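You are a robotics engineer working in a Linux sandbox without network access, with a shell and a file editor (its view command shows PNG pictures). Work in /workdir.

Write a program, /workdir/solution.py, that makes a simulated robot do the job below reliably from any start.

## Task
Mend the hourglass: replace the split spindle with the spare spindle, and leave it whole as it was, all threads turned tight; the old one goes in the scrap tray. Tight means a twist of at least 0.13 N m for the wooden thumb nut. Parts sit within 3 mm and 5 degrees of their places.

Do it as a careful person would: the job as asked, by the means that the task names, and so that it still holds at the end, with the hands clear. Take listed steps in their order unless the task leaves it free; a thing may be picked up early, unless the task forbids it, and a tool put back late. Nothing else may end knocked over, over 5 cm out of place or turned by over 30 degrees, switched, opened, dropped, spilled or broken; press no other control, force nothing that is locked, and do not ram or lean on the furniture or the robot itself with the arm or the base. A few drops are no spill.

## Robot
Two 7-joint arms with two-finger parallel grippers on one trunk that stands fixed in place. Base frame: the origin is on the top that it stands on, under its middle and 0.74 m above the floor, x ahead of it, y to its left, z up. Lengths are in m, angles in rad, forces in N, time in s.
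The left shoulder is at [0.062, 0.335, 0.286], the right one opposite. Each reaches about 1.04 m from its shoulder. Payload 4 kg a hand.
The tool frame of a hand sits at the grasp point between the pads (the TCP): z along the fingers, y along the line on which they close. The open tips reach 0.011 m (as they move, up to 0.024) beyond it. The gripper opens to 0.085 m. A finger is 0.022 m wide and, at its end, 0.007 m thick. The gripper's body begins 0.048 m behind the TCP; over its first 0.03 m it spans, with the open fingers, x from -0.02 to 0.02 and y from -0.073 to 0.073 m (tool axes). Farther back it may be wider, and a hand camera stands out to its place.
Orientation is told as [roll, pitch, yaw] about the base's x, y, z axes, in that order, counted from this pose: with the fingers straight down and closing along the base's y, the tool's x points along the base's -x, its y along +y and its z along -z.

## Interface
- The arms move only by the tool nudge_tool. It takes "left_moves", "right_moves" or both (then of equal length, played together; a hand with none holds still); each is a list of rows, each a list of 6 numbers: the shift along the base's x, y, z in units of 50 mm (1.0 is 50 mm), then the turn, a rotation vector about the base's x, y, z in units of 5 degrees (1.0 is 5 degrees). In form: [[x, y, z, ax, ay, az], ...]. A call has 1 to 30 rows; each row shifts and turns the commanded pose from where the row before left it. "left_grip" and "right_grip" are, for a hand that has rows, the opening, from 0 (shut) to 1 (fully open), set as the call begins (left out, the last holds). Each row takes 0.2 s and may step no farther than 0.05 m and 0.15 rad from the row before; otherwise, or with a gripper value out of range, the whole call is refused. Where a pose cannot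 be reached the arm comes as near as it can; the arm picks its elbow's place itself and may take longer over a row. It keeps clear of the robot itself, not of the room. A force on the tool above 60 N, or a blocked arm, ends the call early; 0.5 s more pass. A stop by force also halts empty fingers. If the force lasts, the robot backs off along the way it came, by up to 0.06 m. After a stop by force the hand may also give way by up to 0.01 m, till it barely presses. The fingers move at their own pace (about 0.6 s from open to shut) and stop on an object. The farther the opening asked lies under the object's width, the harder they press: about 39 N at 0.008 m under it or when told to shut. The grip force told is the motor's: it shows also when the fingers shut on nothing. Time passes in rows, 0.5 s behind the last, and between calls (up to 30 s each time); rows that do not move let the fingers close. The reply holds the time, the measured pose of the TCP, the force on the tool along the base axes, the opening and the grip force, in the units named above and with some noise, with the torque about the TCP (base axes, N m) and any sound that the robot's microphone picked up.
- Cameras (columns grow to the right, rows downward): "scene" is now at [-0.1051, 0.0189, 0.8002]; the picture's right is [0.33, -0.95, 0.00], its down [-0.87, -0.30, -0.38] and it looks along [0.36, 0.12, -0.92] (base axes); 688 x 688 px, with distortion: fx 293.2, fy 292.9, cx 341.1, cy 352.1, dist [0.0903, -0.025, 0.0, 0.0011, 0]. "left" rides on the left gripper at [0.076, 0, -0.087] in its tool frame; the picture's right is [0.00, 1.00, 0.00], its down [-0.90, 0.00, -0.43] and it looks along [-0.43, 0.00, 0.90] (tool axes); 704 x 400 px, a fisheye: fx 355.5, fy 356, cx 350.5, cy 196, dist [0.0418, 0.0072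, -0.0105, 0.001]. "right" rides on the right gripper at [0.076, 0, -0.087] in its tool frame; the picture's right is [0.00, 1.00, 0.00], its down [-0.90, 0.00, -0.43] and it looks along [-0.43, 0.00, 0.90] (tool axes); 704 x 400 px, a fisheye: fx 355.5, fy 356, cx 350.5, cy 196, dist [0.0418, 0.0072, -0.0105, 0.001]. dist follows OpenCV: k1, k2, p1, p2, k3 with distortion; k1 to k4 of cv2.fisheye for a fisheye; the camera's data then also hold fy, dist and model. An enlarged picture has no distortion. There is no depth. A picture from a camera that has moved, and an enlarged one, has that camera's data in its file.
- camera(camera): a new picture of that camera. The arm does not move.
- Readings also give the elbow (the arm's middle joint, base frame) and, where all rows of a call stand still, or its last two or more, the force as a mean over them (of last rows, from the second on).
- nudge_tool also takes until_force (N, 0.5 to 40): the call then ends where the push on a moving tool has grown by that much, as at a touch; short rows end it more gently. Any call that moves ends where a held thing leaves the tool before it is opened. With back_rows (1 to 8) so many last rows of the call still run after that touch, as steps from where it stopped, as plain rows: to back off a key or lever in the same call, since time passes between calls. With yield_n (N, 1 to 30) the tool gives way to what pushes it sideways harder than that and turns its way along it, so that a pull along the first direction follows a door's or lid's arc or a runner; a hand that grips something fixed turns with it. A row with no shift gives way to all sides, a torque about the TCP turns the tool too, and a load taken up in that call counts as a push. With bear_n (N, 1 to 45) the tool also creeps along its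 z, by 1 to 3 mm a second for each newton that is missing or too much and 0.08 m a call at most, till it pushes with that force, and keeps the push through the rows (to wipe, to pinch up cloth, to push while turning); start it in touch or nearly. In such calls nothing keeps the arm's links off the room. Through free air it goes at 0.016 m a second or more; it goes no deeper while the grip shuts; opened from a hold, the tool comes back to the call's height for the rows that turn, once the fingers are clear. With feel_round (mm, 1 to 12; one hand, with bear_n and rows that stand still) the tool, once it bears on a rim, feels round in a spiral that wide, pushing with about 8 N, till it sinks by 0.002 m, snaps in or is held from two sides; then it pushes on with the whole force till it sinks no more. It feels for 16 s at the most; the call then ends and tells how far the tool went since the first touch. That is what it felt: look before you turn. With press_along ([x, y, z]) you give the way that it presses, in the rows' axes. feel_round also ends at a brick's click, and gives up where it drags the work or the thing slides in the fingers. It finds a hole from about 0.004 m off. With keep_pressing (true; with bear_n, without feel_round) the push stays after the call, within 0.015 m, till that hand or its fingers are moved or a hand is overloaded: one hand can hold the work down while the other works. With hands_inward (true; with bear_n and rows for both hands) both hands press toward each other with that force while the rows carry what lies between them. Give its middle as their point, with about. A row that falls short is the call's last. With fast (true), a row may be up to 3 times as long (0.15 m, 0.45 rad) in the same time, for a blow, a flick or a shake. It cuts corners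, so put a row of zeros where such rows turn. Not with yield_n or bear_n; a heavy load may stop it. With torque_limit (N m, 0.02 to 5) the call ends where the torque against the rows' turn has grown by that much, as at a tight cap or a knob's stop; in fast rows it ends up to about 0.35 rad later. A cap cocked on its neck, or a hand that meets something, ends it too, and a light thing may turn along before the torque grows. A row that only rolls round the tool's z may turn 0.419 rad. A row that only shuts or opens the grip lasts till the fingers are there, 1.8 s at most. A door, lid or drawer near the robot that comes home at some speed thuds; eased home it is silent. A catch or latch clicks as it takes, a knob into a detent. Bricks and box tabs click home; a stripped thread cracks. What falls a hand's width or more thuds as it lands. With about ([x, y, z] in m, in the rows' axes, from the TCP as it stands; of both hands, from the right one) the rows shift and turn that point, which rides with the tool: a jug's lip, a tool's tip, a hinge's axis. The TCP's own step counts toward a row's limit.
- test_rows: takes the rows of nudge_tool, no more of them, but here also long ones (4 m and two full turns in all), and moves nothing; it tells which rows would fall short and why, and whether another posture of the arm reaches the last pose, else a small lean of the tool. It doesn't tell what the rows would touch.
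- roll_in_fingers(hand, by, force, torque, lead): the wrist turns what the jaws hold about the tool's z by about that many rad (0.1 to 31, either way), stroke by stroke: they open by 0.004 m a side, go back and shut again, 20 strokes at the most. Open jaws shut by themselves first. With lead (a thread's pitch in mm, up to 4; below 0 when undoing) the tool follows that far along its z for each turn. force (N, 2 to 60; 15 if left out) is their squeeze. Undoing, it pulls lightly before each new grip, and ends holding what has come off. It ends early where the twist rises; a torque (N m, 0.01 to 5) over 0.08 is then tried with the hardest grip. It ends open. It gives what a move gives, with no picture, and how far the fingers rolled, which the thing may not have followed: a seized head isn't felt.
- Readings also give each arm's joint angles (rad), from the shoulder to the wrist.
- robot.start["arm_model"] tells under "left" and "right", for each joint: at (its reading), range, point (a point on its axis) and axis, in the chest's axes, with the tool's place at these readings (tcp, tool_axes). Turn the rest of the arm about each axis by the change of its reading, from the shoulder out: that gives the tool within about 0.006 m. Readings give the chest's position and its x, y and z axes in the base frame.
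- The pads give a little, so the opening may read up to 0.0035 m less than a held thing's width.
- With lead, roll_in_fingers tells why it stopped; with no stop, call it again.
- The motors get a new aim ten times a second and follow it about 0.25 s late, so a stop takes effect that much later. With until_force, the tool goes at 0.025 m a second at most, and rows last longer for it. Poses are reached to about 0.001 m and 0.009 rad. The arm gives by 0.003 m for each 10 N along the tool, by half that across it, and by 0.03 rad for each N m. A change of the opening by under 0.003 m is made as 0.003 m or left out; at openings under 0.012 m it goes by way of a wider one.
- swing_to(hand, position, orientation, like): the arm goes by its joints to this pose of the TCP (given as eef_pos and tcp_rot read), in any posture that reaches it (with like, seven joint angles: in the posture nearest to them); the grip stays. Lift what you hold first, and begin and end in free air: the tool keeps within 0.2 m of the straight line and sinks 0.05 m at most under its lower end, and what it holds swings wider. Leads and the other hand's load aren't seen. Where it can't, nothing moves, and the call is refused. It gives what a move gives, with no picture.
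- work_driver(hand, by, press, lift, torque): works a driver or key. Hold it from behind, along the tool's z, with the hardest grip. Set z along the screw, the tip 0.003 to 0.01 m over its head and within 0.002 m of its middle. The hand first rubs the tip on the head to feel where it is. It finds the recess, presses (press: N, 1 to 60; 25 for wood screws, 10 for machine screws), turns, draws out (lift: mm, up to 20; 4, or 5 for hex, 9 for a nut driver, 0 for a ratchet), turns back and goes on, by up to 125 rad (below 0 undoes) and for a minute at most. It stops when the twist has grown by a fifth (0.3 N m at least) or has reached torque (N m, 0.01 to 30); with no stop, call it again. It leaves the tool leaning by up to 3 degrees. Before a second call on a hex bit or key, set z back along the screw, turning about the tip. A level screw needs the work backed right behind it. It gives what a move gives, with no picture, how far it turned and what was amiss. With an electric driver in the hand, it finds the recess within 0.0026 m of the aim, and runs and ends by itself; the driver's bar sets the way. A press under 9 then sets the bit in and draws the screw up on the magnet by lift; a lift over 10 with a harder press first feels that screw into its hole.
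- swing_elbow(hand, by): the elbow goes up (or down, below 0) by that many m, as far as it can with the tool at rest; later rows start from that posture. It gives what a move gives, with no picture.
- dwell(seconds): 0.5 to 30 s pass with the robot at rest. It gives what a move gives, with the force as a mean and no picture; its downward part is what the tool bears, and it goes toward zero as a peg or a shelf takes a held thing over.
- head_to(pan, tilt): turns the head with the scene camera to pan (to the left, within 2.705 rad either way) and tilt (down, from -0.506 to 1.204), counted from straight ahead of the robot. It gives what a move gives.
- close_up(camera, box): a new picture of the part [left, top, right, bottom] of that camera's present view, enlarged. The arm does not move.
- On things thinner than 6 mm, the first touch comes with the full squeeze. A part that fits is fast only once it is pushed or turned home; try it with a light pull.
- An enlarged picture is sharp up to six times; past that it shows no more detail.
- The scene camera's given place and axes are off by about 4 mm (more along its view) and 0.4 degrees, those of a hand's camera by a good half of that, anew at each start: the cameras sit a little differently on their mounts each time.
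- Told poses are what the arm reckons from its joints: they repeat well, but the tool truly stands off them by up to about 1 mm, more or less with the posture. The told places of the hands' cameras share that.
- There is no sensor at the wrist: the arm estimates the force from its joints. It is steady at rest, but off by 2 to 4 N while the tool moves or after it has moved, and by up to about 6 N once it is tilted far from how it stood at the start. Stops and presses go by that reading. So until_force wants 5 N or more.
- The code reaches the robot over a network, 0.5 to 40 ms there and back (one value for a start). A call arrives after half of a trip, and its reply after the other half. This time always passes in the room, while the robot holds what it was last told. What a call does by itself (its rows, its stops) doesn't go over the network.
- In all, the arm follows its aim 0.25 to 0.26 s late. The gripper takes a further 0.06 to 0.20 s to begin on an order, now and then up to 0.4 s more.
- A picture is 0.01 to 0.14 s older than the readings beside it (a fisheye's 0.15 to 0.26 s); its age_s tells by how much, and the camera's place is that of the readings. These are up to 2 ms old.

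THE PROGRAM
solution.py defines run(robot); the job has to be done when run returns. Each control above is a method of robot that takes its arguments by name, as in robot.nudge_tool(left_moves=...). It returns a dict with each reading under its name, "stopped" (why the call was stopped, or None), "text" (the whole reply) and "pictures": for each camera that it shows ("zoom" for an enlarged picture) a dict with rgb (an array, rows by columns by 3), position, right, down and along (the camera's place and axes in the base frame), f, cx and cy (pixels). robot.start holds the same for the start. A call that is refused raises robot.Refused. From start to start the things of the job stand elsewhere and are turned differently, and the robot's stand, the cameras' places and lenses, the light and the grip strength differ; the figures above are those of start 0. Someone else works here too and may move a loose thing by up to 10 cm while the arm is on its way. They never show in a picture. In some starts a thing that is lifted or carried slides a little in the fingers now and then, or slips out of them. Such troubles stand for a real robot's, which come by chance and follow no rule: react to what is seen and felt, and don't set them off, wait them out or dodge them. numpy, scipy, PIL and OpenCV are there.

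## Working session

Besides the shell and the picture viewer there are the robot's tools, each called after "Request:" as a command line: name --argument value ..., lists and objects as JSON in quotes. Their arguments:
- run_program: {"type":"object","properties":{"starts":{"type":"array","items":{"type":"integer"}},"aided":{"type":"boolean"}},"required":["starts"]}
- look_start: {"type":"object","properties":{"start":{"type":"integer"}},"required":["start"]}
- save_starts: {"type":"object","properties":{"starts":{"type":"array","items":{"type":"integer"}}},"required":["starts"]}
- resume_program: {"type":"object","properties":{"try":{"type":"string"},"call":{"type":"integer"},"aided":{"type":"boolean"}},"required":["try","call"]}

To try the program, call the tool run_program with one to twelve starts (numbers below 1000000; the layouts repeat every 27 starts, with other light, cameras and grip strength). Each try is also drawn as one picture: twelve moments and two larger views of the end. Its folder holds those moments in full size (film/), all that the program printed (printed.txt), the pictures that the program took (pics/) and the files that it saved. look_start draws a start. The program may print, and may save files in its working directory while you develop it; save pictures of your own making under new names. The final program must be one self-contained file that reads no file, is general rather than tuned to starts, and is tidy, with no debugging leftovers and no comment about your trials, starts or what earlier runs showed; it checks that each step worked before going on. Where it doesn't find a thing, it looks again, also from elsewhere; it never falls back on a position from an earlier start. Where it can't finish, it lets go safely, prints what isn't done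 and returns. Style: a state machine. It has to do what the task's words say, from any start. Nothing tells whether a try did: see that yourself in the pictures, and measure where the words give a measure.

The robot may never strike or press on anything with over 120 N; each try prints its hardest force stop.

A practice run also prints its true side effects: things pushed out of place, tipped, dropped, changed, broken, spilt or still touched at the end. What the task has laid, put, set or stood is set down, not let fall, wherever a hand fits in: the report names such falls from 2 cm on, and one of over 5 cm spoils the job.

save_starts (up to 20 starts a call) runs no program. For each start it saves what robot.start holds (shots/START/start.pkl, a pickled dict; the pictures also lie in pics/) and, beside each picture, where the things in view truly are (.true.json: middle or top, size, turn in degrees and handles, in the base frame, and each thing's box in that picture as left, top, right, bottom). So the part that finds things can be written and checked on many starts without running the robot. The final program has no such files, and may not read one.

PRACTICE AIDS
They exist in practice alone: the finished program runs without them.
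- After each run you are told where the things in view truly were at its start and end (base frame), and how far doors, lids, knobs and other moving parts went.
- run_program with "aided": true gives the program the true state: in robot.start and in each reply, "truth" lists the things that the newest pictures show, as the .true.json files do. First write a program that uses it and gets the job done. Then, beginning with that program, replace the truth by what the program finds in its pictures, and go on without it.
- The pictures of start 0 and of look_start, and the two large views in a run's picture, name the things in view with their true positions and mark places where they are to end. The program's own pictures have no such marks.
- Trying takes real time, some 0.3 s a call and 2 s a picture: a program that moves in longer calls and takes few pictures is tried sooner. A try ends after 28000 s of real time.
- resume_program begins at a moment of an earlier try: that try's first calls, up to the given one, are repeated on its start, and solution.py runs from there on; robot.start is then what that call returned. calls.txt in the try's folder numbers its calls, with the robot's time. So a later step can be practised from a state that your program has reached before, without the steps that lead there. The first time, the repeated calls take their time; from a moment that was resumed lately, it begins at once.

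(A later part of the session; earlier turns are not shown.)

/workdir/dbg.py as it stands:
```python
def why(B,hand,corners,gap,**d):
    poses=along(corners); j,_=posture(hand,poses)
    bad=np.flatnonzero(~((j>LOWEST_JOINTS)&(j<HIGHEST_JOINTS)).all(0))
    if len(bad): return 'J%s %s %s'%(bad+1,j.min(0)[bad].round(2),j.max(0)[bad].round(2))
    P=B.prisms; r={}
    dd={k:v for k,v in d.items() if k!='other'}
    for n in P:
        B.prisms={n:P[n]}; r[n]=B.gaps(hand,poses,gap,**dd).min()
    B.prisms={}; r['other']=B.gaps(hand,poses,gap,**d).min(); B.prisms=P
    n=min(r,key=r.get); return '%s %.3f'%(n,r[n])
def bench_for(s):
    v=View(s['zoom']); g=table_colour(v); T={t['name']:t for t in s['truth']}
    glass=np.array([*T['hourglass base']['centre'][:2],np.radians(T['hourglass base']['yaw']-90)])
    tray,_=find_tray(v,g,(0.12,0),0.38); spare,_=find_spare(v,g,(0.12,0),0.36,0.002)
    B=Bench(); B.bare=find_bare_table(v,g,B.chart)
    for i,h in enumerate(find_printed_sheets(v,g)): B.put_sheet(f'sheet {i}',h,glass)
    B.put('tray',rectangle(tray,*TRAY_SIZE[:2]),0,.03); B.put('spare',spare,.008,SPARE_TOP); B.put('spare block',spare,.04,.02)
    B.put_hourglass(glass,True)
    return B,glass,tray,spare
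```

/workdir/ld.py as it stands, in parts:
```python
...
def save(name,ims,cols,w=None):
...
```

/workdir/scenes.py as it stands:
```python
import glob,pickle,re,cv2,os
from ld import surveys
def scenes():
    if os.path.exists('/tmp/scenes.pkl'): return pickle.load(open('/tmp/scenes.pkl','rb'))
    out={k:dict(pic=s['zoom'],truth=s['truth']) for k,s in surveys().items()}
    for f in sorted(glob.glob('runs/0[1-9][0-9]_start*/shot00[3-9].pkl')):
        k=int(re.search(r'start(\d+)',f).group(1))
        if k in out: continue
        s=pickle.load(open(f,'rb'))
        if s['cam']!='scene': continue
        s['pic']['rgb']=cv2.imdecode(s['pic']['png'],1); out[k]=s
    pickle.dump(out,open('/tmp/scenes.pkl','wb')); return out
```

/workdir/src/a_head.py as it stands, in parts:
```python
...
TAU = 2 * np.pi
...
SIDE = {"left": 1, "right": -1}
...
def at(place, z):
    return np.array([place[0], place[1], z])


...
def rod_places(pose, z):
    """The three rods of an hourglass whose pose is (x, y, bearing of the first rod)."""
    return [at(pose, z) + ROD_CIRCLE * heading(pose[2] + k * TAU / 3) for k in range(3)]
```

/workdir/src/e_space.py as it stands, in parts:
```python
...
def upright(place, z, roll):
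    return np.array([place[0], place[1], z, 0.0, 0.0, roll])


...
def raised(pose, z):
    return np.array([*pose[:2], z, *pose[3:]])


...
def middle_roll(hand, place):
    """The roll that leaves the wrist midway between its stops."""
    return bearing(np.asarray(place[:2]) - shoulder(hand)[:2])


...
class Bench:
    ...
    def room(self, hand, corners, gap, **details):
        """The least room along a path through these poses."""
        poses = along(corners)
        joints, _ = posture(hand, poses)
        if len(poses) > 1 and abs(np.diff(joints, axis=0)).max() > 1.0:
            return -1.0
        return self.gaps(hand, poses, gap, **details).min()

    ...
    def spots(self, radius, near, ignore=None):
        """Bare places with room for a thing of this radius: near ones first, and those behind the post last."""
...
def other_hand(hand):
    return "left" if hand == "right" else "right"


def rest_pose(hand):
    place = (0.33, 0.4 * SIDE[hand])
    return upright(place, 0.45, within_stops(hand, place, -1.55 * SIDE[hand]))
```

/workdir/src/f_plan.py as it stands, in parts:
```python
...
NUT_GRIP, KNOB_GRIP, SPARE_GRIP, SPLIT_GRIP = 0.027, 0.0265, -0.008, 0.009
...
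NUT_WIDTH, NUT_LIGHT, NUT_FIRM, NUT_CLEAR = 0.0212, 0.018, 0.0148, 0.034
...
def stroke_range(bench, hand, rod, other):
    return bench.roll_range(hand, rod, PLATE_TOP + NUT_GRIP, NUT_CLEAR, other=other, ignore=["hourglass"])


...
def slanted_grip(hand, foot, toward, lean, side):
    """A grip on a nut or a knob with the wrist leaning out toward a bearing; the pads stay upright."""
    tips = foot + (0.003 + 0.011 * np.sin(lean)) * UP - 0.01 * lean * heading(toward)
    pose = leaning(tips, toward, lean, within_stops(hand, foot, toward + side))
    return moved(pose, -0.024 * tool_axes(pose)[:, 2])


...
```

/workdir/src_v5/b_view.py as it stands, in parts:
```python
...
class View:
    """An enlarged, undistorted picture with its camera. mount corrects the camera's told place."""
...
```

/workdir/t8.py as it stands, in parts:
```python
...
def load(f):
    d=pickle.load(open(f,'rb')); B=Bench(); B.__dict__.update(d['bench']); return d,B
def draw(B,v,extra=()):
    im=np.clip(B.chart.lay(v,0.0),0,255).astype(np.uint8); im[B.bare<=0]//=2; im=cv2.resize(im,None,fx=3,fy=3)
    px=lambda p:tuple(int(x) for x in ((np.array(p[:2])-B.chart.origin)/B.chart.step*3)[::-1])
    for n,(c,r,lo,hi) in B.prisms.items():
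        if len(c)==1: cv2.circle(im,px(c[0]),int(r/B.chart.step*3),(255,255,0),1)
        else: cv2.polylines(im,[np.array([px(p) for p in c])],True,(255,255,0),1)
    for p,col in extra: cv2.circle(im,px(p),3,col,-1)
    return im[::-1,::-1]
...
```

Request:
run_program --starts '[114,126,97,135,137,140,142,143,145,146,148,149]' --aided true

```text
start 114: the program ran to its end; ended at 1725 s after 597 calls; force stops 0; side effects: none; picture: runs/023_start114/film.png
truly, at the start (base frame, m): hourglass base middle [0.205, -0.22, 0.086], turned 45.0 degrees; sand glass middle [0.205, -0.22, 0.087], turned 45.0 degrees; cherry spindle middle [0.217, -0.175, 0.087], turned 45.0 degrees; cherry spindle middle [0.16, -0.232, 0.087], turned 45.0 degrees; spare spindle middle [0.102, -0.19, 0.068], turned 90.0 degrees; hourglass top middle [0.205, -0.22, 0.162], turned 45.0 degrees; wooden thumb nut middle [0.217, -0.175, 0.173], turned 45.0 degrees; wooden thumb nut middle [0.16, -0.232, 0.173], turned 45.0 degrees; wooden thumb nut middle [0.238, -0.253, 0.173], turned 45.0 degrees; split spindle middle [0.238, -0.253, 0.087], turned 45.0 degrees; scrap tray top [0.187, -0.02, 0.004], turned -95.0 degrees; scrap tray middle [0.187, -0.02, 0.015], turned -95.0 degrees; red segment middle [0.207, -0.53, 0.011], turned 175.0 degrees; pale segment middle [0.207, -0.6, 0.011], turned -157.0 degrees; pale segment middle [0.207, -0.46, 0.011], turned 172.0 degrees
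truly, at the end (base frame, m): hourglass base middle [0.205, -0.22, 0.086], turned 43.0 degrees; sand glass middle [0.205, -0.22, 0.087], turned 43.0 degrees; cherry spindle middle [0.219, -0.175, 0.087], turned 43.0 degrees; cherry spindle middle [0.159, -0.231, 0.087], turned 47.0 degrees; spare spindle middle [0.237, -0.254, 0.087], turned 100.0 degrees; hourglass top middle [0.205, -0.22, 0.162], turned 43.0 degrees; wooden thumb nut middle [0.219, -0.175, 0.173], turned 33.0 degrees; wooden thumb nut middle [0.159, -0.231, 0.173], turned -180.0 degrees; wooden thumb nut middle [0.237, -0.254, 0.173], turned -132.0 degrees; split spindle middle [0.191, -0.01, 0.011], turned 174.0 degrees; scrap tray top [0.187, -0.024, 0.004], turned -95.0 degrees
The hourglass is mended.
end t1725 w6320 n597

start 126: the program ran to its end; ended at 1837 s after 642 calls; force stops 0; side effects: none; picture: runs/023_start126/film.png
truly, at the start (base frame, m): hourglass base middle [0.056, -0.148, 0.086], turned 121.0 degrees; sand glass middle [0.056, -0.148, 0.087], turned 121.0 degrees; cherry spindle middle [0.015, -0.126, 0.087], turned 121.0 degrees; cherry spindle middle [0.057, -0.195, 0.087], turned 121.0 degrees; spare spindle middle [0.152, -0.14, 0.068], turned 90.0 degrees; hourglass top middle [0.056, -0.148, 0.162], turned 121.0 degrees; wooden thumb nut middle [0.015, -0.126, 0.173], turned 121.0 degrees; wooden thumb nut middle [0.057, -0.195, 0.173], turned 121.0 degrees; wooden thumb nut middle [0.096, -0.124, 0.173], turned 121.0 degrees; split spindle middle [0.096, -0.124, 0.087], turned 121.0 degrees; scrap tray top [0.194, 0.045, 0.004], turned 148.0 degrees; red segment middle [0.257, -0.48, 0.011], turned 175.0 degrees; pale segment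 middle [0.257, -0.41, 0.011], turned 172.0 degrees; pale segment middle [0.257, -0.55, 0.011], turned -157.0 degrees
truly, at the end (base frame, m): hourglass base middle [0.057, -0.148, 0.086], turned 122.0 degrees; sand glass middle [0.057, -0.148, 0.087], turned 121.0 degrees; cherry spindle middle [0.015, -0.126, 0.087], turned 136.0 degrees; cherry spindle middle [0.058, -0.195, 0.087], turned 121.0 degrees; spare spindle middle [0.097, -0.124, 0.087], turned -38.0 degrees; hourglass top middle [0.056, -0.148, 0.162], turned 121.0 degrees; wooden thumb nut middle [0.015, -0.126, 0.173], turned 2.0 degrees; wooden thumb nut middle [0.058, -0.195, 0.173], turned -139.0 degrees; wooden thumb nut middle [0.097, -0.124, 0.173], turned -170.0 degrees; split spindle middle [0.205, 0.042, 0.011], turned -123.0 degrees; scrap tray top [0.191, 0.047, 0.004], turned 148.0 degrees; pale segment middle [0.257, -0.41, 0.011], turned 172.0 degrees
Could not move a nut to where a hand can get at it: neither hand has room for it.
Could not set a nut on its rod: the left hand does not reach its place.
The hourglass is mended.
end t1837 w6846 n642

start 97: the program ran to its end; ended at 1571 s after 494 calls; force stops 0; side effects: none; picture: runs/023_start97/film.png
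truly, at the start (base frame, m): hourglass base middle [0.197, -0.016, 0.086], turned 65.0 degrees; sand glass middle [0.197, -0.016, 0.087], turned 65.0 degrees; cherry spindle middle [0.193, 0.031, 0.087], turned 65.0 degrees; cherry spindle middle [0.158, -0.043, 0.087], turned 65.0 degrees; spare spindle middle [0.102, -0.14, 0.068], turned 90.0 degrees; hourglass top middle [0.197, -0.016, 0.162], turned 65.0 degrees; wooden thumb nut middle [0.193, 0.031, 0.173], turned 65.0 degrees; wooden thumb nut middle [0.158, -0.043, 0.173], turned 65.0 degrees; wooden thumb nut middle [0.24, -0.036, 0.173], turned 65.0 degrees; split spindle middle [0.24, -0.036, 0.087], turned 65.0 degrees; scrap tray top [0.092, 0.21, 0.004], turned 180.0 degrees
truly, at the end (base frame, m): hourglass base middle [0.195, -0.015, 0.086], turned 62.0 degrees; sand glass middle [0.195, -0.015, 0.087], turned 62.0 degrees; cherry spindle middle [0.193, 0.032, 0.087], turned 63.0 degrees; cherry spindle middle [0.155, -0.04, 0.087], turned 63.0 degrees; spare spindle middle [0.237, -0.037, 0.087], turned 87.0 degrees; hourglass top middle [0.195, -0.015, 0.162], turned 62.0 degrees; wooden thumb nut middle [0.193, 0.032, 0.173], turned -112.0 degrees; wooden thumb nut middle [0.155, -0.04, 0.173], turned 3.0 degrees; wooden thumb nut middle [0.237, -0.037, 0.173], turned -136.0 degrees; split spindle middle [0.102, 0.207, 0.011], turned 90.0 degrees; scrap tray top [0.09, 0.21, 0.004], turned 180.0 degrees
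The hourglass is mended.
end t1571 w5579 n494

start 135: the program ran to its end; ended at 914 s after 319 calls; force stops 0; side effects: none; picture: runs/023_start135/film.png
truly, at the start (base frame, m): hourglass base middle [0.222, 0.016, 0.086], turned 58.0 degrees; sand glass middle [0.222, 0.016, 0.087], turned 58.0 degrees; cherry spindle middle [0.224, 0.063, 0.087], turned 58.0 degrees; cherry spindle middle [0.18, -0.006, 0.087], turned 58.0 degrees; spare spindle middle [0.102, -0.14, 0.068], turned 90.0 degrees; hourglass top middle [0.222, 0.016, 0.162], turned 58.0 degrees; wooden thumb nut middle [0.224, 0.063, 0.173], turned 58.0 degrees; wooden thumb nut middle [0.18, -0.006, 0.173], turned 58.0 degrees; wooden thumb nut middle [0.262, -0.009, 0.173], turned 58.0 degrees; split spindle middle [0.262, -0.009, 0.087], turned 58.0 degrees; scrap tray top [0.092, 0.21, 0.004], turned 180.0 degrees; scrap tray middle [0.092, 0.21, 0.015], turned 180.0 degrees
truly, at the end (base frame, m): hourglass base middle [0.224, 0.015, 0.086], turned 60.0 degrees; sand glass middle [0.224, 0.015, 0.087], turned 60.0 degrees; cherry spindle middle [0.224, 0.062, 0.087], turned 59.0 degrees; cherry spindle middle [0.183, -0.008, 0.087], turned 60.0 degrees; spare spindle middle [0.265, -0.008, 0.087], turned 89.0 degrees; hourglass top middle [0.224, 0.015, 0.163], turned 60.0 degrees; wooden thumb nut middle [0.245, 0.151, 0.011], turned -77.0 degrees; wooden thumb nut middle [0.017, -0.103, 0.011], turned 114.0 degrees; wooden thumb nut middle [0.149, -0.119, 0.011], turned -177.0 degrees; split spindle middle [0.103, 0.213, 0.011], turned 90.0 degrees; scrap tray top [0.089, 0.21, 0.004], turned 180.0 degrees
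Could not set a nut on its rod: the nut is not where it was.
Could not move a nut to where a hand can get at it: neither hand has room for it.
Could not move a nut to where a hand can get at it: neither hand has room for it.
Could not move a nut to where a hand can get at it: neither hand has room for it.
Could not move a nut to where a hand can get at it: neither hand has room for it.
Could not move a nut to where a hand can get at it: neither hand has room for it.
Could not move a nut to where a hand can get at it: neither hand has room for it.
Not done: set a nut on its rod; set a nut on its rod; set a nut on its rod; screw a nut tight; screw a nut tight; screw a nut tight; turn the hourglass back to how it stood; check the hourglass.
end t914 w2968 n319

start 137: the program ran to its end; ended at 1535 s after 493 calls; force stops 0; side effects: none; picture: runs/023_start137/film.png
truly, at the start (base frame, m): hourglass base middle [0.185, -0.065, 0.086], turned 52.0 degrees; sand glass middle [0.185, -0.065, 0.087], turned 52.0 degrees; cherry spindle middle [0.191, -0.018, 0.087], turned 52.0 degrees; cherry spindle middle [0.141, -0.083, 0.087], turned 52.0 degrees; spare spindle middle [0.202, -0.19, 0.068], turned 90.0 degrees; hourglass top middle [0.185, -0.065, 0.162], turned 52.0 degrees; wooden thumb nut middle [0.191, -0.018, 0.173], turned 52.0 degrees; wooden thumb nut middle [0.141, -0.083, 0.173], turned 52.0 degrees; wooden thumb nut middle [0.222, -0.094, 0.173], turned 52.0 degrees; split spindle middle [0.222, -0.094, 0.087], turned 52.0 degrees; scrap tray top [0.192, 0.16, 0.004], turned 180.0 degrees; pale segment middle [0.307, -0.46, 0.011], turned 172.0 degrees; pale segment middle [0.237, -0.46, 0.011], turned 173.0 degrees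; red segment middle [0.307, -0.53, 0.011], turned 175.0 degrees; scrap tray middle [0.192, 0.16, 0.015], turned 180.0 degrees; dark segment middle [0.237, -0.53, 0.011], turned 171.0 degrees
truly, at the end (base frame, m): hourglass base middle [0.18, -0.068, 0.086], turned 53.0 degrees; sand glass middle [0.181, -0.068, 0.087], turned 53.0 degrees; cherry spindle middle [0.186, -0.021, 0.087], turned 52.0 degrees; cherry spindle middle [0.137, -0.086, 0.087], turned 53.0 degrees; spare spindle middle [0.218, -0.096, 0.087], turned 91.0 degrees; hourglass top middle [0.18, -0.068, 0.162], turned 53.0 degrees; wooden thumb nut middle [0.186, -0.021, 0.173], turned -113.0 degrees; wooden thumb nut middle [0.137, -0.086, 0.173], turned -135.0 degrees; wooden thumb nut middle [0.218, -0.096, 0.173], turned 137.0 degrees; split spindle middle [0.203, 0.163, 0.011], turned 90.0 degrees; scrap tray top [0.189, 0.16, 0.004], turned -180.0 degrees; pale segment middle [0.307, -0.46, 0.011], turned 172.0 degrees
The hourglass is mended.
end t1535 w5836 n493

start 140: the program ran to its end; ended at 1646 s after 535 calls; force stops 0; side effects: none; picture: runs/023_start140/film.png
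truly, at the start (base frame, m): hourglass base middle [0.28, -0.075, 0.086], turned 31.0 degrees; sand glass middle [0.28, -0.075, 0.087], turned 31.0 degrees; cherry spindle middle [0.303, -0.034, 0.087], turned 31.0 degrees; cherry spindle middle [0.233, -0.076, 0.087], turned 31.0 degrees; spare spindle middle [0.152, -0.24, 0.068], turned 90.0 degrees; hourglass top middle [0.28, -0.075, 0.162], turned 31.0 degrees; wooden thumb nut middle [0.303, -0.034, 0.173], turned 31.0 degrees; wooden thumb nut middle [0.233, -0.076, 0.173], turned 31.0 degrees; wooden thumb nut middle [0.304, -0.116, 0.173], turned 31.0 degrees; split spindle middle [0.304, -0.116, 0.087], turned 31.0 degrees; scrap tray top [0.142, 0.11, 0.004], turned 180.0 degrees; pale segment middle [0.257, -0.51, 0.011], turned 172.0 degrees
truly, at the end (base frame, m): hourglass base middle [0.281, -0.078, 0.086], turned 27.0 degrees; sand glass middle [0.282, -0.079, 0.087], turned 27.0 degrees; cherry spindle middle [0.307, -0.039, 0.087], turned 38.0 degrees; cherry spindle middle [0.234, -0.076, 0.087], turned 27.0 degrees; spare spindle middle [0.303, -0.12, 0.087], turned 34.0 degrees; hourglass top middle [0.281, -0.078, 0.162], turned 27.0 degrees; wooden thumb nut middle [0.307, -0.039, 0.173], turned -147.0 degrees; wooden thumb nut middle [0.235, -0.076, 0.173], turned -134.0 degrees; wooden thumb nut middle [0.303, -0.12, 0.173], turned 173.0 degrees; split spindle middle [0.153, 0.112, 0.011], turned 90.0 degrees; scrap tray top [0.139, 0.11, 0.004], turned -180.0 degrees
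Could not put the top back: the top is not where it was.
The hourglass is mended.
end t1646 w5898 n535

start 142: the program ran to its end; ended at 1797 s after 593 calls; force stops 0; side effects: none; picture: runs/023_start142/film.png
truly, at the start (base frame, m): hourglass base middle [0.169, 0.0, 0.086], turned -128.0 degrees; sand glass middle [0.169, 0.0, 0.087], turned -128.0 degrees; cherry spindle middle [0.162, -0.046, 0.087], turned -128.0 degrees; cherry spindle middle [0.213, 0.017, 0.087], turned -128.0 degrees; spare spindle middle [0.098, 0.14, 0.068], turned -90.0 degrees; hourglass top middle [0.169, 0.0, 0.162], turned -128.0 degrees; wooden thumb nut middle [0.162, -0.046, 0.173], turned -128.0 degrees; wooden thumb nut middle [0.213, 0.017, 0.173], turned -128.0 degrees; wooden thumb nut middle [0.132, 0.029, 0.173], turned -128.0 degrees; split spindle middle [0.132, 0.029, 0.087], turned -128.0 degrees; scrap tray top [0.108, -0.21, 0.004], turned 0.0 degrees; hourglass leaflet middle [0.43, -0.194, 0.133], turned -75.0 degrees
truly, at the end (base frame, m): hourglass base middle [0.169, 0.004, 0.086], turned -131.0 degrees; sand glass middle [0.169, 0.004, 0.087], turned -131.0 degrees; cherry spindle middle [0.161, -0.043, 0.087], turned -126.0 degrees; cherry spindle middle [0.214, 0.019, 0.087], turned -130.0 degrees; spare spindle middle [0.134, 0.035, 0.087], turned 154.0 degrees; hourglass top middle [0.169, 0.004, 0.162], turned -131.0 degrees; wooden thumb nut middle [0.16, -0.042, 0.173], turned -97.0 degrees; wooden thumb nut middle [0.214, 0.019, 0.173], turned 50.0 degrees; wooden thumb nut middle [0.134, 0.035, 0.173], turned -95.0 degrees; split spindle middle [0.118, -0.214, 0.011], turned 90.0 degrees; scrap tray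 top [0.106, -0.21, 0.004], turned 0.0 degrees; hourglass leaflet middle [0.43, -0.194, 0.133], turned -75.0 degrees
Could not take the split spindle off: the left arm was stopped (stopped in row 5 (left hand): the held thing left the tool; the commanded pose is now the measured one).
The hourglass is mended.
end t1796 w6574 n593

start 143: the program ran to its end; ended at 1692 s after 591 calls; force stops 0; side effects: none; picture: runs/023_start143/film.png
truly, at the start (base frame, m): hourglass base middle [0.149, 0.042, 0.086], turned -81.0 degrees; sand glass middle [0.149, 0.042, 0.087], turned -81.0 degrees; cherry spindle middle [0.178, 0.005, 0.087], turned -81.0 degrees; cherry spindle middle [0.166, 0.086, 0.087], turned -81.0 degrees; spare spindle middle [0.048, 0.19, 0.068], turned -90.0 degrees; hourglass top middle [0.149, 0.042, 0.162], turned -81.0 degrees; wooden thumb nut middle [0.178, 0.005, 0.173], turned -81.0 degrees; wooden thumb nut middle [0.166, 0.086, 0.173], turned -81.0 degrees; wooden thumb nut middle [0.102, 0.035, 0.173], turned -81.0 degrees; split spindle middle [0.102, 0.035, 0.087], turned -81.0 degrees; scrap tray top [0.058, -0.16, 0.004], turned 0.0 degrees; hourglass leaflet middle [0.361, -0.098, 0.133], turned -85.0 degrees
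truly, at the end (base frame, m): hourglass base middle [0.148, 0.043, 0.086], turned -81.0 degrees; sand glass middle [0.147, 0.043, 0.087], turned -80.0 degrees; cherry spindle middle [0.178, 0.007, 0.087], turned -81.0 degrees; cherry spindle middle [0.164, 0.087, 0.087], turned -80.0 degrees; spare spindle middle [0.101, 0.035, 0.087], turned 134.0 degrees; hourglass top middle [0.147, 0.043, 0.162], turned -81.0 degrees; wooden thumb nut middle [0.177, 0.007, 0.173], turned -18.0 degrees; wooden thumb nut middle [0.164, 0.087, 0.173], turned -6.0 degrees; wooden thumb nut middle [0.101, 0.035, 0.173], turned -56.0 degrees; split spindle middle [0.069, -0.157, 0.011], turned 90.0 degrees; scrap tray top [0.055, -0.16, 0.004], turned 0.0 degrees
Could not put the top back: the right arm was stopped (stopped in row 6 (right hand): the held thing left the tool; the commanded pose is now the measured one).
The hourglass is mended.
end t1692 w6083 n591

start 145: the program ran to its end; ended at 1612 s after 539 calls; force stops 0; side effects: none; picture: runs/023_start145/film.png
truly, at the start (base frame, m): hourglass base middle [0.177, 0.072, 0.086], turned -126.0 degrees; sand glass middle [0.177, 0.072, 0.087], turned -127.0 degrees; cherry spindle middle [0.171, 0.025, 0.087], turned -127.0 degrees; cherry spindle middle [0.22, 0.091, 0.087], turned -127.0 degrees; spare spindle middle [0.098, 0.14, 0.068], turned -90.0 degrees; hourglass top middle [0.177, 0.072, 0.162], turned -126.0 degrees; wooden thumb nut middle [0.172, 0.025, 0.173], turned -126.0 degrees; wooden thumb nut middle [0.22, 0.09, 0.173], turned -126.0 degrees; wooden thumb nut middle [0.139, 0.1, 0.173], turned -126.0 degrees; split spindle middle [0.139, 0.1, 0.087], turned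 -127.0 degrees; scrap tray top [0.108, -0.21, 0.004], turned 0.0 degrees; hourglass leaflet middle [0.46, -0.075, 0.133], turned -81.0 degrees; scrap tray middle [0.108, -0.21, 0.015], turned 0.0 degrees
truly, at the end (base frame, m): hourglass base middle [0.178, 0.072, 0.086], turned -127.0 degrees; sand glass middle [0.178, 0.072, 0.087], turned -127.0 degrees; cherry spindle middle [0.172, 0.025, 0.087], turned -127.0 degrees; cherry spindle middle [0.221, 0.09, 0.087], turned -138.0 degrees; spare spindle middle [0.14, 0.101, 0.087], turned -91.0 degrees; hourglass top middle [0.178, 0.072, 0.162], turned -127.0 degrees; wooden thumb nut middle [0.172, 0.025, 0.173], turned 43.0 degrees; wooden thumb nut middle [0.221, 0.09, 0.173], turned 49.0 degrees; wooden thumb nut middle [0.14, 0.1, 0.173], turned -116.0 degrees; split spindle middle [0.117, -0.208, 0.011], turned -90.0 degrees; scrap tray top [0.106, -0.21, 0.004], turned 0.0 degrees
Could not set a nut on its rod: the nut is not where it was.
The hourglass is mended.
end t1612 w5922 n539

start 146: the program ran to its end; ended at 1672 s after 561 calls; force stops 0; side effects: none; picture: runs/023_start146/film.png
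truly, at the start (base frame, m): hourglass base middle [0.185, 0.046, 0.086], turned 99.0 degrees; sand glass middle [0.185, 0.046, 0.087], turned 99.0 degrees; cherry spindle middle [0.155, 0.082, 0.087], turned 99.0 degrees; cherry spindle middle [0.168, 0.002, 0.087], turned 99.0 degrees; spare spindle middle [0.102, -0.14, 0.068], turned 90.0 degrees; hourglass top middle [0.185, 0.046, 0.162], turned 99.0 degrees; wooden thumb nut middle [0.155, 0.082, 0.173], turned 99.0 degrees; wooden thumb nut middle [0.168, 0.002, 0.173], turned 99.0 degrees; wooden thumb nut middle [0.231, 0.054, 0.173], turned 99.0 degrees; split spindle middle [0.231, 0.054, 0.087], turned 99.0 degrees; scrap tray top [0.092, 0.21, 0.004], turned 180.0 degrees; scrap tray middle [0.092, 0.21, 0.015], turned 180.0 degrees
truly, at the end (base frame, m): hourglass base middle [0.188, 0.045, 0.086], turned 99.0 degrees; sand glass middle [0.189, 0.045, 0.087], turned 99.0 degrees; cherry spindle middle [0.159, 0.081, 0.087], turned 99.0 degrees; cherry spindle middle [0.172, 0.001, 0.087], turned 97.0 degrees; spare spindle middle [0.235, 0.052, 0.087], turned -39.0 degrees; hourglass top middle [0.188, 0.045, 0.162], turned 99.0 degrees; wooden thumb nut middle [0.159, 0.081, 0.173], turned 49.0 degrees; wooden thumb nut middle [0.172, 0.001, 0.173], turned -32.0 degrees; wooden thumb nut middle [0.235, 0.052, 0.173], turned -123.0 degrees; split spindle middle [0.107, 0.206, 0.011], turned 90.0 degrees; scrap tray top [0.088, 0.21, 0.004], turned 180.0 degrees
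The hourglass is mended.
end t1672 w6128 n561

start 148: the program ran to its end; ended at 1636 s after 532 calls; force stops 0; side effects: none; picture: runs/023_start148/film.png
truly, at the start (base frame, m): hourglass base middle [0.23, 0.014, 0.086], turned 123.0 degrees; sand glass middle [0.23, 0.014, 0.087], turned 123.0 degrees; cherry spindle middle [0.188, 0.035, 0.087], turned 123.0 degrees; cherry spindle middle [0.232, -0.033, 0.087], turned 123.0 degrees; spare spindle middle [0.202, -0.14, 0.068], turned 90.0 degrees; hourglass top middle [0.23, 0.014, 0.162], turned 123.0 degrees; wooden thumb nut middle [0.188, 0.035, 0.173], turned 123.0 degrees; wooden thumb nut middle [0.232, -0.033, 0.173], turned 123.0 degrees; wooden thumb nut middle [0.269, 0.039, 0.173], turned 123.0 degrees; split spindle middle [0.269, 0.039, 0.087], turned 123.0 degrees; scrap tray top [0.192, 0.21, 0.004], turned 180.0 degrees; scrap tray middle [0.192, 0.21, 0.015], turned 180.0 degrees
truly, at the end (base frame, m): hourglass base middle [0.229, 0.03, 0.086], turned 112.0 degrees; sand glass middle [0.229, 0.03, 0.087], turned 112.0 degrees; cherry spindle middle [0.192, 0.06, 0.087], turned 109.0 degrees; cherry spindle middle [0.223, -0.016, 0.087], turned 113.0 degrees; spare spindle middle [0.273, 0.048, 0.087], turned 73.0 degrees; hourglass top middle [0.229, 0.031, 0.162], turned 112.0 degrees; wooden thumb nut middle [0.192, 0.059, 0.173], turned -131.0 degrees; wooden thumb nut middle [0.223, -0.016, 0.173], turned 148.0 degrees; wooden thumb nut middle [0.273, 0.048, 0.173], turned -47.0 degrees; split spindle middle [0.202, 0.207, 0.011], turned 90.0 degrees; scrap tray top [0.189, 0.21, 0.004], turned -180.0 degrees; pale segment middle [0.307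, -0.41, 0.011], turned 172.0 degrees; red segment middle [0.307, -0.48, 0.011], turned 175.0 degrees; pale segment middle [0.237, -0.41, 0.011], turned 173.0 degrees
Could not take the split spindle off: the right arm was stopped (stopped in row 5 (right hand): the held thing left the tool; the commanded pose is now the measured one).
Could not check the hourglass: the hourglass has turned.
The hourglass is mended.
end t1636 w6186 n532

start 149: the program ran to its end; ended at 1596 s after 530 calls; force stops 0; side effects: none; picture: runs/023_start149/film.png
truly, at the start (base frame, m): hourglass base middle [0.149, -0.022, 0.086], turned -126.0 degrees; sand glass middle [0.149, -0.022, 0.087], turned -126.0 degrees; cherry spindle middle [0.144, -0.069, 0.087], turned -126.0 degrees; cherry spindle middle [0.193, -0.003, 0.087], turned -126.0 degrees; spare spindle middle [0.098, 0.14, 0.068], turned -90.0 degrees; hourglass top middle [0.149, -0.022, 0.162], turned -126.0 degrees; wooden thumb nut middle [0.144, -0.069, 0.173], turned -126.0 degrees; wooden thumb nut middle [0.193, -0.003, 0.173], turned -126.0 degrees; wooden thumb nut middle [0.112, 0.006, 0.173], turned -126.0 degrees; split spindle middle [0.112, 0.006, 0.087], turned -126.0 degrees; scrap tray top [0.108, -0.21, 0.004], turned 0.0 degrees; hourglass leaflet middle [0.411, -0.09, 0.133], turned -96.0 degrees
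truly, at the end (base frame, m): hourglass base middle [0.149, -0.019, 0.086], turned -130.0 degrees; sand glass middle [0.149, -0.019, 0.087], turned -130.0 degrees; cherry spindle middle [0.141, -0.066, 0.087], turned -128.0 degrees; cherry spindle middle [0.193, -0.003, 0.087], turned -131.0 degrees; spare spindle middle [0.113, 0.011, 0.087], turned 156.0 degrees; hourglass top middle [0.149, -0.019, 0.162], turned -130.0 degrees; wooden thumb nut middle [0.141, -0.065, 0.173], turned 167.0 degrees; wooden thumb nut middle [0.193, -0.003, 0.173], turned -38.0 degrees; wooden thumb nut middle [0.113, 0.011, 0.173], turned -100.0 degrees; split spindle middle [0.12, -0.204, 0.011], turned 107.0 degrees; scrap tray top [0.105, -0.211, 0.004], turned 0.0 degrees
The hourglass is mended.
end t1596 w5726 n530
```

```bash
cd /workdir
grep -n '^==\|^!!' runs/023_start135/log.txt | tail -32 | head -14; grep -n '^==\|^!!' runs/023_start148/log.txt | tail -22; python3 tight.py 023 | cut -c1-150
```

```text
375:== recover 285 t862
380:== survey 289 t873
389:== set_nut 292 t874
390:== free_nut 292 t874
391:!! free_nut neither hand has room for it
392:== recover 292 t874
395:== survey 294 t879
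404:== set_nut 297 t880
405:== free_nut 297 t880
406:!! free_nut neither hand has room for it
407:== recover 297 t880
410:== survey 299 t886
419:== set_nut 302 t887
420:== free_nut 302 t887
257:== recover 199 t699
262:== survey 203 t709
273:== pull_split 206 t710
289:== scrap 217 t741
315:== fit_spare 237 t771
346:== fit_top 259 t815
389:== set_nut 289 t872
424:== set_nut 314 t905
459:== set_nut 339 t944
492:== steady 362 t982
507:== screw_on 373 t1019
544:== screw_on 406 t1168
581:== let_go 439 t1311
588:== steady 445 t1340
601:== screw_on 454 t1367
660:== let_go 509 t1587
667:== turn_back 515 t1606
668:== inspect 515 t1606
675:!! inspect the hourglass has turned
676:== recover 519 t1613
681:== survey 523 t1621
687:== inspect 526 t1622
start114 nut3 R11(2.129 T) R24(0.035 T) end 24 z 173
start114 nut1 R-14(2.269 
) R28(1.239 T) R29(0.297 T) end 29 z 173
start114 nut2 R-6(2.269 
) R31(2.059 T) R31(0.017 T) end 31 z 173
start126 nut3 R9(2.042 T) R15(0.244 T) end 15 z 173
start126 nut2 R13(2.548 T) R22(0.698 
) R12(0.209 T) R24(0.698 
) R21(0.314 T) R25(0.122 T) end 25 z 173
start126 nut1 R20(2.356 T) R17(0.035 T) end 17 z 173
start137 nut1 R15(2.601 T) R20(0.017 T) end 20 z 173
start137 nut2 R15(2.566 T) R18(0.157 T) end 18 z 173
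start137 nut3 R16(2.548 T) R19(0.297 T) end 19 z 173
start140 nut3 R29(3.159 T) R36(0.017 T) end 36 z 173
start140 nut2 R23(3.037 T) R27(0.698 
) R14(0.209 T) R24(0.436 T) end 24 z 173
start140 nut1 R18(2.548 T) R20(0.035 T) end 20 z 173
start142 nut2 R7(2.129 T) R19(0.017 T) end 19 z 173
start142 nut3 R12(2.112 T) R23(0.698 
) R12(0.297 T) R24(0.698 
) R21(0.314 T) R24(0.698 
) R10(0.192 T) R24(0.698 
) R13(0.192 T) R24(0.035 T) end 24 z 173
start142 nut1 R20(2.356 T) R25(0.698 
) R21(0.541 T) R25(0.244 T) end 25 z 173
start143 nut2 R15(2.321 T) R21(0.035 T) end 21 z 173
start143 nut3 R15(2.548 T) R23(0.436 T) end 23 z 173
start143 nut1 R19(3.037 T) R16(0.035 T) end 16 z 173
start145 nut3 R1(2.67 T) R29(0.017 T) end 29 z 173
start145 nut1 R18(2.129 T) R30(0.175 T) end 30 z 173
start145 nut2 R19(2.566 T) R34(0.698 
) R18(0.035 T) R32(0.017 T) end 32 z 173
start146 nut3 R15(2.601 T) R22(0.035 T) end 22 z 173
start146 nut1 R16(2.129 T) R25(0.157 T) end 25 z 173
start146 nut2 R23(2.478 T) R26(0.698 
) R21(0.192 T) R26(0.436 T) end 26 z 173
start148 nut3 R10(2.129 T) R18(0.035 T) end 18 z 173
start148 nut1 R15(2.129 T) R16(0.122 T) end 16 z 173
start148 nut2 R23(2.112 T) R30(0.698 
) R17(0.192 T) R33(0.698 
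) R27(0.506 T) R30(0.035 T) end 30 z 173
start149 nut2 R15(2.67 T) R20(0.436 T) end 20 z 173
start149 nut3 R17(2.129 T) R27(0.14 T) end 28 z 173
start149 nut1 R20(2.548 T) R15(0.035 T) end 15 z 173
start97 nut1 R8(2.548 T) R24(0.017 T) end 24 z 173
start97 nut2 R17(2.548 T) R21(0.367 T) end 21 z 173
start97 nut3 R18(2.129 T) R28(0.122 T) end 28 z 173
```

```bash
cd /workdir; export OMP_NUM_THREADS=1; ls runs/023_start135/ck*FREE* runs/023_start126/ck*{FREE,SET}*; grep -n 'nut[123](.*,11 ' runs/023_start135/log.txt | grep -o 'nut[123]([^)]*,11 [^)]*)' | uniq | head; grep -B14 -A3 '^!! set_nut' runs/023_start126/log.txt | cut -c1-200; cat > t27.py <<'E'
from t8 import *
import collections
d,B=load(sys.argv[1]); J=d['job']; G=J['glass']; k=min(J['parked']); p=J['parked'][k]; print(J['parked'],G,B.caution)
for h in SIDE:
    det=dict(other=rest_pose(other_hand(h)),ignore=[f'nut {k}'])
    print(h,stroke_range(B,h,rod_places(G,0)[k],det['other']))
    print([why(B,h,[raised(g,.35),g],NUT_CLEAR,**det) for g in [upright(p,NUT_GRIP,middle_roll(h,p)+r) for r in np.linspace(-2.5,2.5,6)]])
    C=collections.Counter(); ok=[]
    for sl in itertools.product(np.arange(18)*TAU/18,(.2,.35,.5,.7),(0,np.pi)):
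        g=slanted_grip(h,at(p,0),*sl); r=B.room(h,[raised(g,.35),g],NUT_CLEAR,**det)
        if r>0: ok.append((round(np.degrees(sl[0])),sl[1],round(sl[2]),round(r*1000)))
        else: C[why(B,h,[raised(g,.35),g],NUT_CLEAR,**det).split(' [')[0].rsplit(' ',1)[0]]+=1
    print(ok,C)
from scenes import scenes
v=View(scenes()[int(sys.argv[2])]['pic'])
save('pics/a.png',[draw(B,v,[(q,(0,255,0)) for q in B.spots(.018,p,f'nut {k}')])],1)
E
python3 t27.py runs/023_start135/ck292_FREE_NUT.pkl 0
```

```text
runs/023_start126/ck323_SET_NUT.pkl
runs/023_start126/ck350_FREE_NUT.pkl
runs/023_start126/ck350_SET_NUT.pkl
runs/023_start126/ck357_SET_NUT.pkl
runs/023_start126/ck388_SET_NUT.pkl
runs/023_start135/ck292_FREE_NUT.pkl
runs/023_start135/ck297_FREE_NUT.pkl
runs/023_start135/ck302_FREE_NUT.pkl
runs/023_start135/ck307_FREE_NUT.pkl
runs/023_start135/ck312_FREE_NUT.pkl
runs/023_start135/ck317_FREE_NUT.pkl
nut1(245,151,11 y-77 t0)
nut2(17,-103,11 y114 t1)
nut2(17,-103,11 y114 t0)
nut3(233,-126,11 y-151 t0)
nut3(149,-119,11 y-177 t0)
    ~ match_outlines [0.72] 
    ~ match_outlines [0.69] 
  > see_part_and_rod [65.4, -197.4] [-2.1, -1.1, 27.0] 
372 t1020 nudge l n2 [62.7, -196.6, 235.4] r[0.0, 0.1, 14.1] F[0.2, -0.5, -1.6] Tz-0.11 g21.2/37 J3 -0.6   | nut1(64,-195,219 y152 t0)
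373 t1021 nudge l n4 [63.1, -197.1, 208.4] r[0.0, 0.1, 14.1] F[-0.4, -1.7, -1.7] Tz-0.04 g21.2/36 J3 -0.6   | nut1(64,-196,192 y152 t0)
374 t1022 nudge l n2 [63.1, -197.6, 203.6] r[-0.1, 0.1, 14.1] F[0.5, 0.2, -1.0] Tz-0.02 g21.2/37 J3 -0.6   | nut1(64,-196,187 y152 t0)
  > line_up miss [ 0.03 -0.75] tip [-2.1 -1.1 27. ] aim off [0.6 0.8 0.6]
375 t1025 nudge l n12 [63.5, -197.1, 194.1] r[0.0, 0.1, 14.1] F[-0.1, -0.6, 2.4] Tz-0.03 g21.2/37 J3 -0.6 until_force=5   | cherry2(89,-119,87 y-109 t0) spare1(10,-135,87 y93 t0) nut1(64,-196,178 y150
376 t1027 nudge l n2 [63.5, -197.1, 194.1] r[0.0, 0.1, 14.1] F[-0.1, -1.3, -1.6] Tz-0.04 g34.0/0 J3 -0.6   | 
377 t1028 nudge l n3 [63.6, -196.9, 209.8] r[0.0, 0.1, 14.1] F[-1.7, -1.1, -3.0] Tz-0.19 g34.0/0 J3 -0.6   | 
378 t1028 nudge l n2 [63.5, -196.9, 209.6] r[0.0, 0.1, 14.1] F[-1.8, -1.2, -2.8] Tz-0.2 g34.0/0 J3 -0.6   | 
379 t1029 nudge l n2 [63.5, -196.9, 209.6] r[0.0, 0.1, 14.1] F[-1.7, -1.0, -3.0] Tz-0.2 g34.0/0 J3 -0.6   | 
380 t1030 nudge l n2 [63.5, -196.9, 209.7] r[0.0, 0.1, 14.1] F[-1.7, -1.2, -2.9] Tz-0.19 g34.0/0 J3 -0.6   | 
381 t1031 nudge l n2 [63.5, -196.9, 209.6] r[0.0, 0.1, 14.1] F[-1.6, -1.1, -3.0] Tz-0.19 g34.0/0 J3 -0.6   | 
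!! set_nut the left hand does not reach its place
== recover 381 t1031
382 t1031 nudge l n1 [63.5, -196.9, 209.6] r[0.0, 0.1, 14.1] F[-1.7, -1.0, -3.0] Tz-0.19 g34.0/0 J3 -0.6   | 
383 t1032 nudge l n6 [63.5, -196.9, 209.7] r[0.0, 0.1, 14.1] F[-1.7, -1.1, -2.8] Tz-0.2 g34.0/0 J3 -0.6   | 
{1: array([0.24549944, 0.15287304]), 2: array([ 0.01482221, -0.10287765]), 0: array([ 0.1478298, -0.1188998])} [ 0.22538873  0.0135707  -0.52310389] 0.0
left (np.float64(-3.675721562270061), np.float64(1.624278437729939))
['block -0.018', 'block -0.003', 'block -0.015', 'block -0.018', 'block -0.006', 'hourglass top -0.022']
[] Counter({'block': 69, 'hourglass top': 21, 'J[6]': 19, 'J[7]': 11, 'J[6': 7, 'J[5 6': 4, 'J[4 5 6': 2, 'post bracket': 2, 'post 3': 2, 'post 4': 2, 'other': 2, 'J[5]': 1, 'J[5': 1, 'post 2': 1})
right (np.float64(-1.6512722001139015), np.float64(3.6487277998860983))
['J[4 6] [1.89 0.06] [2.56 1.45]', 'J[4 6] [1.89 0.06] [2.56 1.45]', 'J[4 6] [1.89 0.06] [2.56 1.45]', 'J[4 6] [1.89 0.06] [2.56 1.45]', 'J[4 6] [1.89 0.06] [2.56 1.45]', 'J[4 6] [1.89 0.06] [2.56 1.45]']
[] Counter({'J[7]': 33, 'J[4': 31, 'J[4]': 23, 'block': 21, 'hourglass top': 15, 'J[4 5': 9, 'J[4 5 6': 5, 'post bracket': 3, 'post 2': 2, 'J[2 4': 2})
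```

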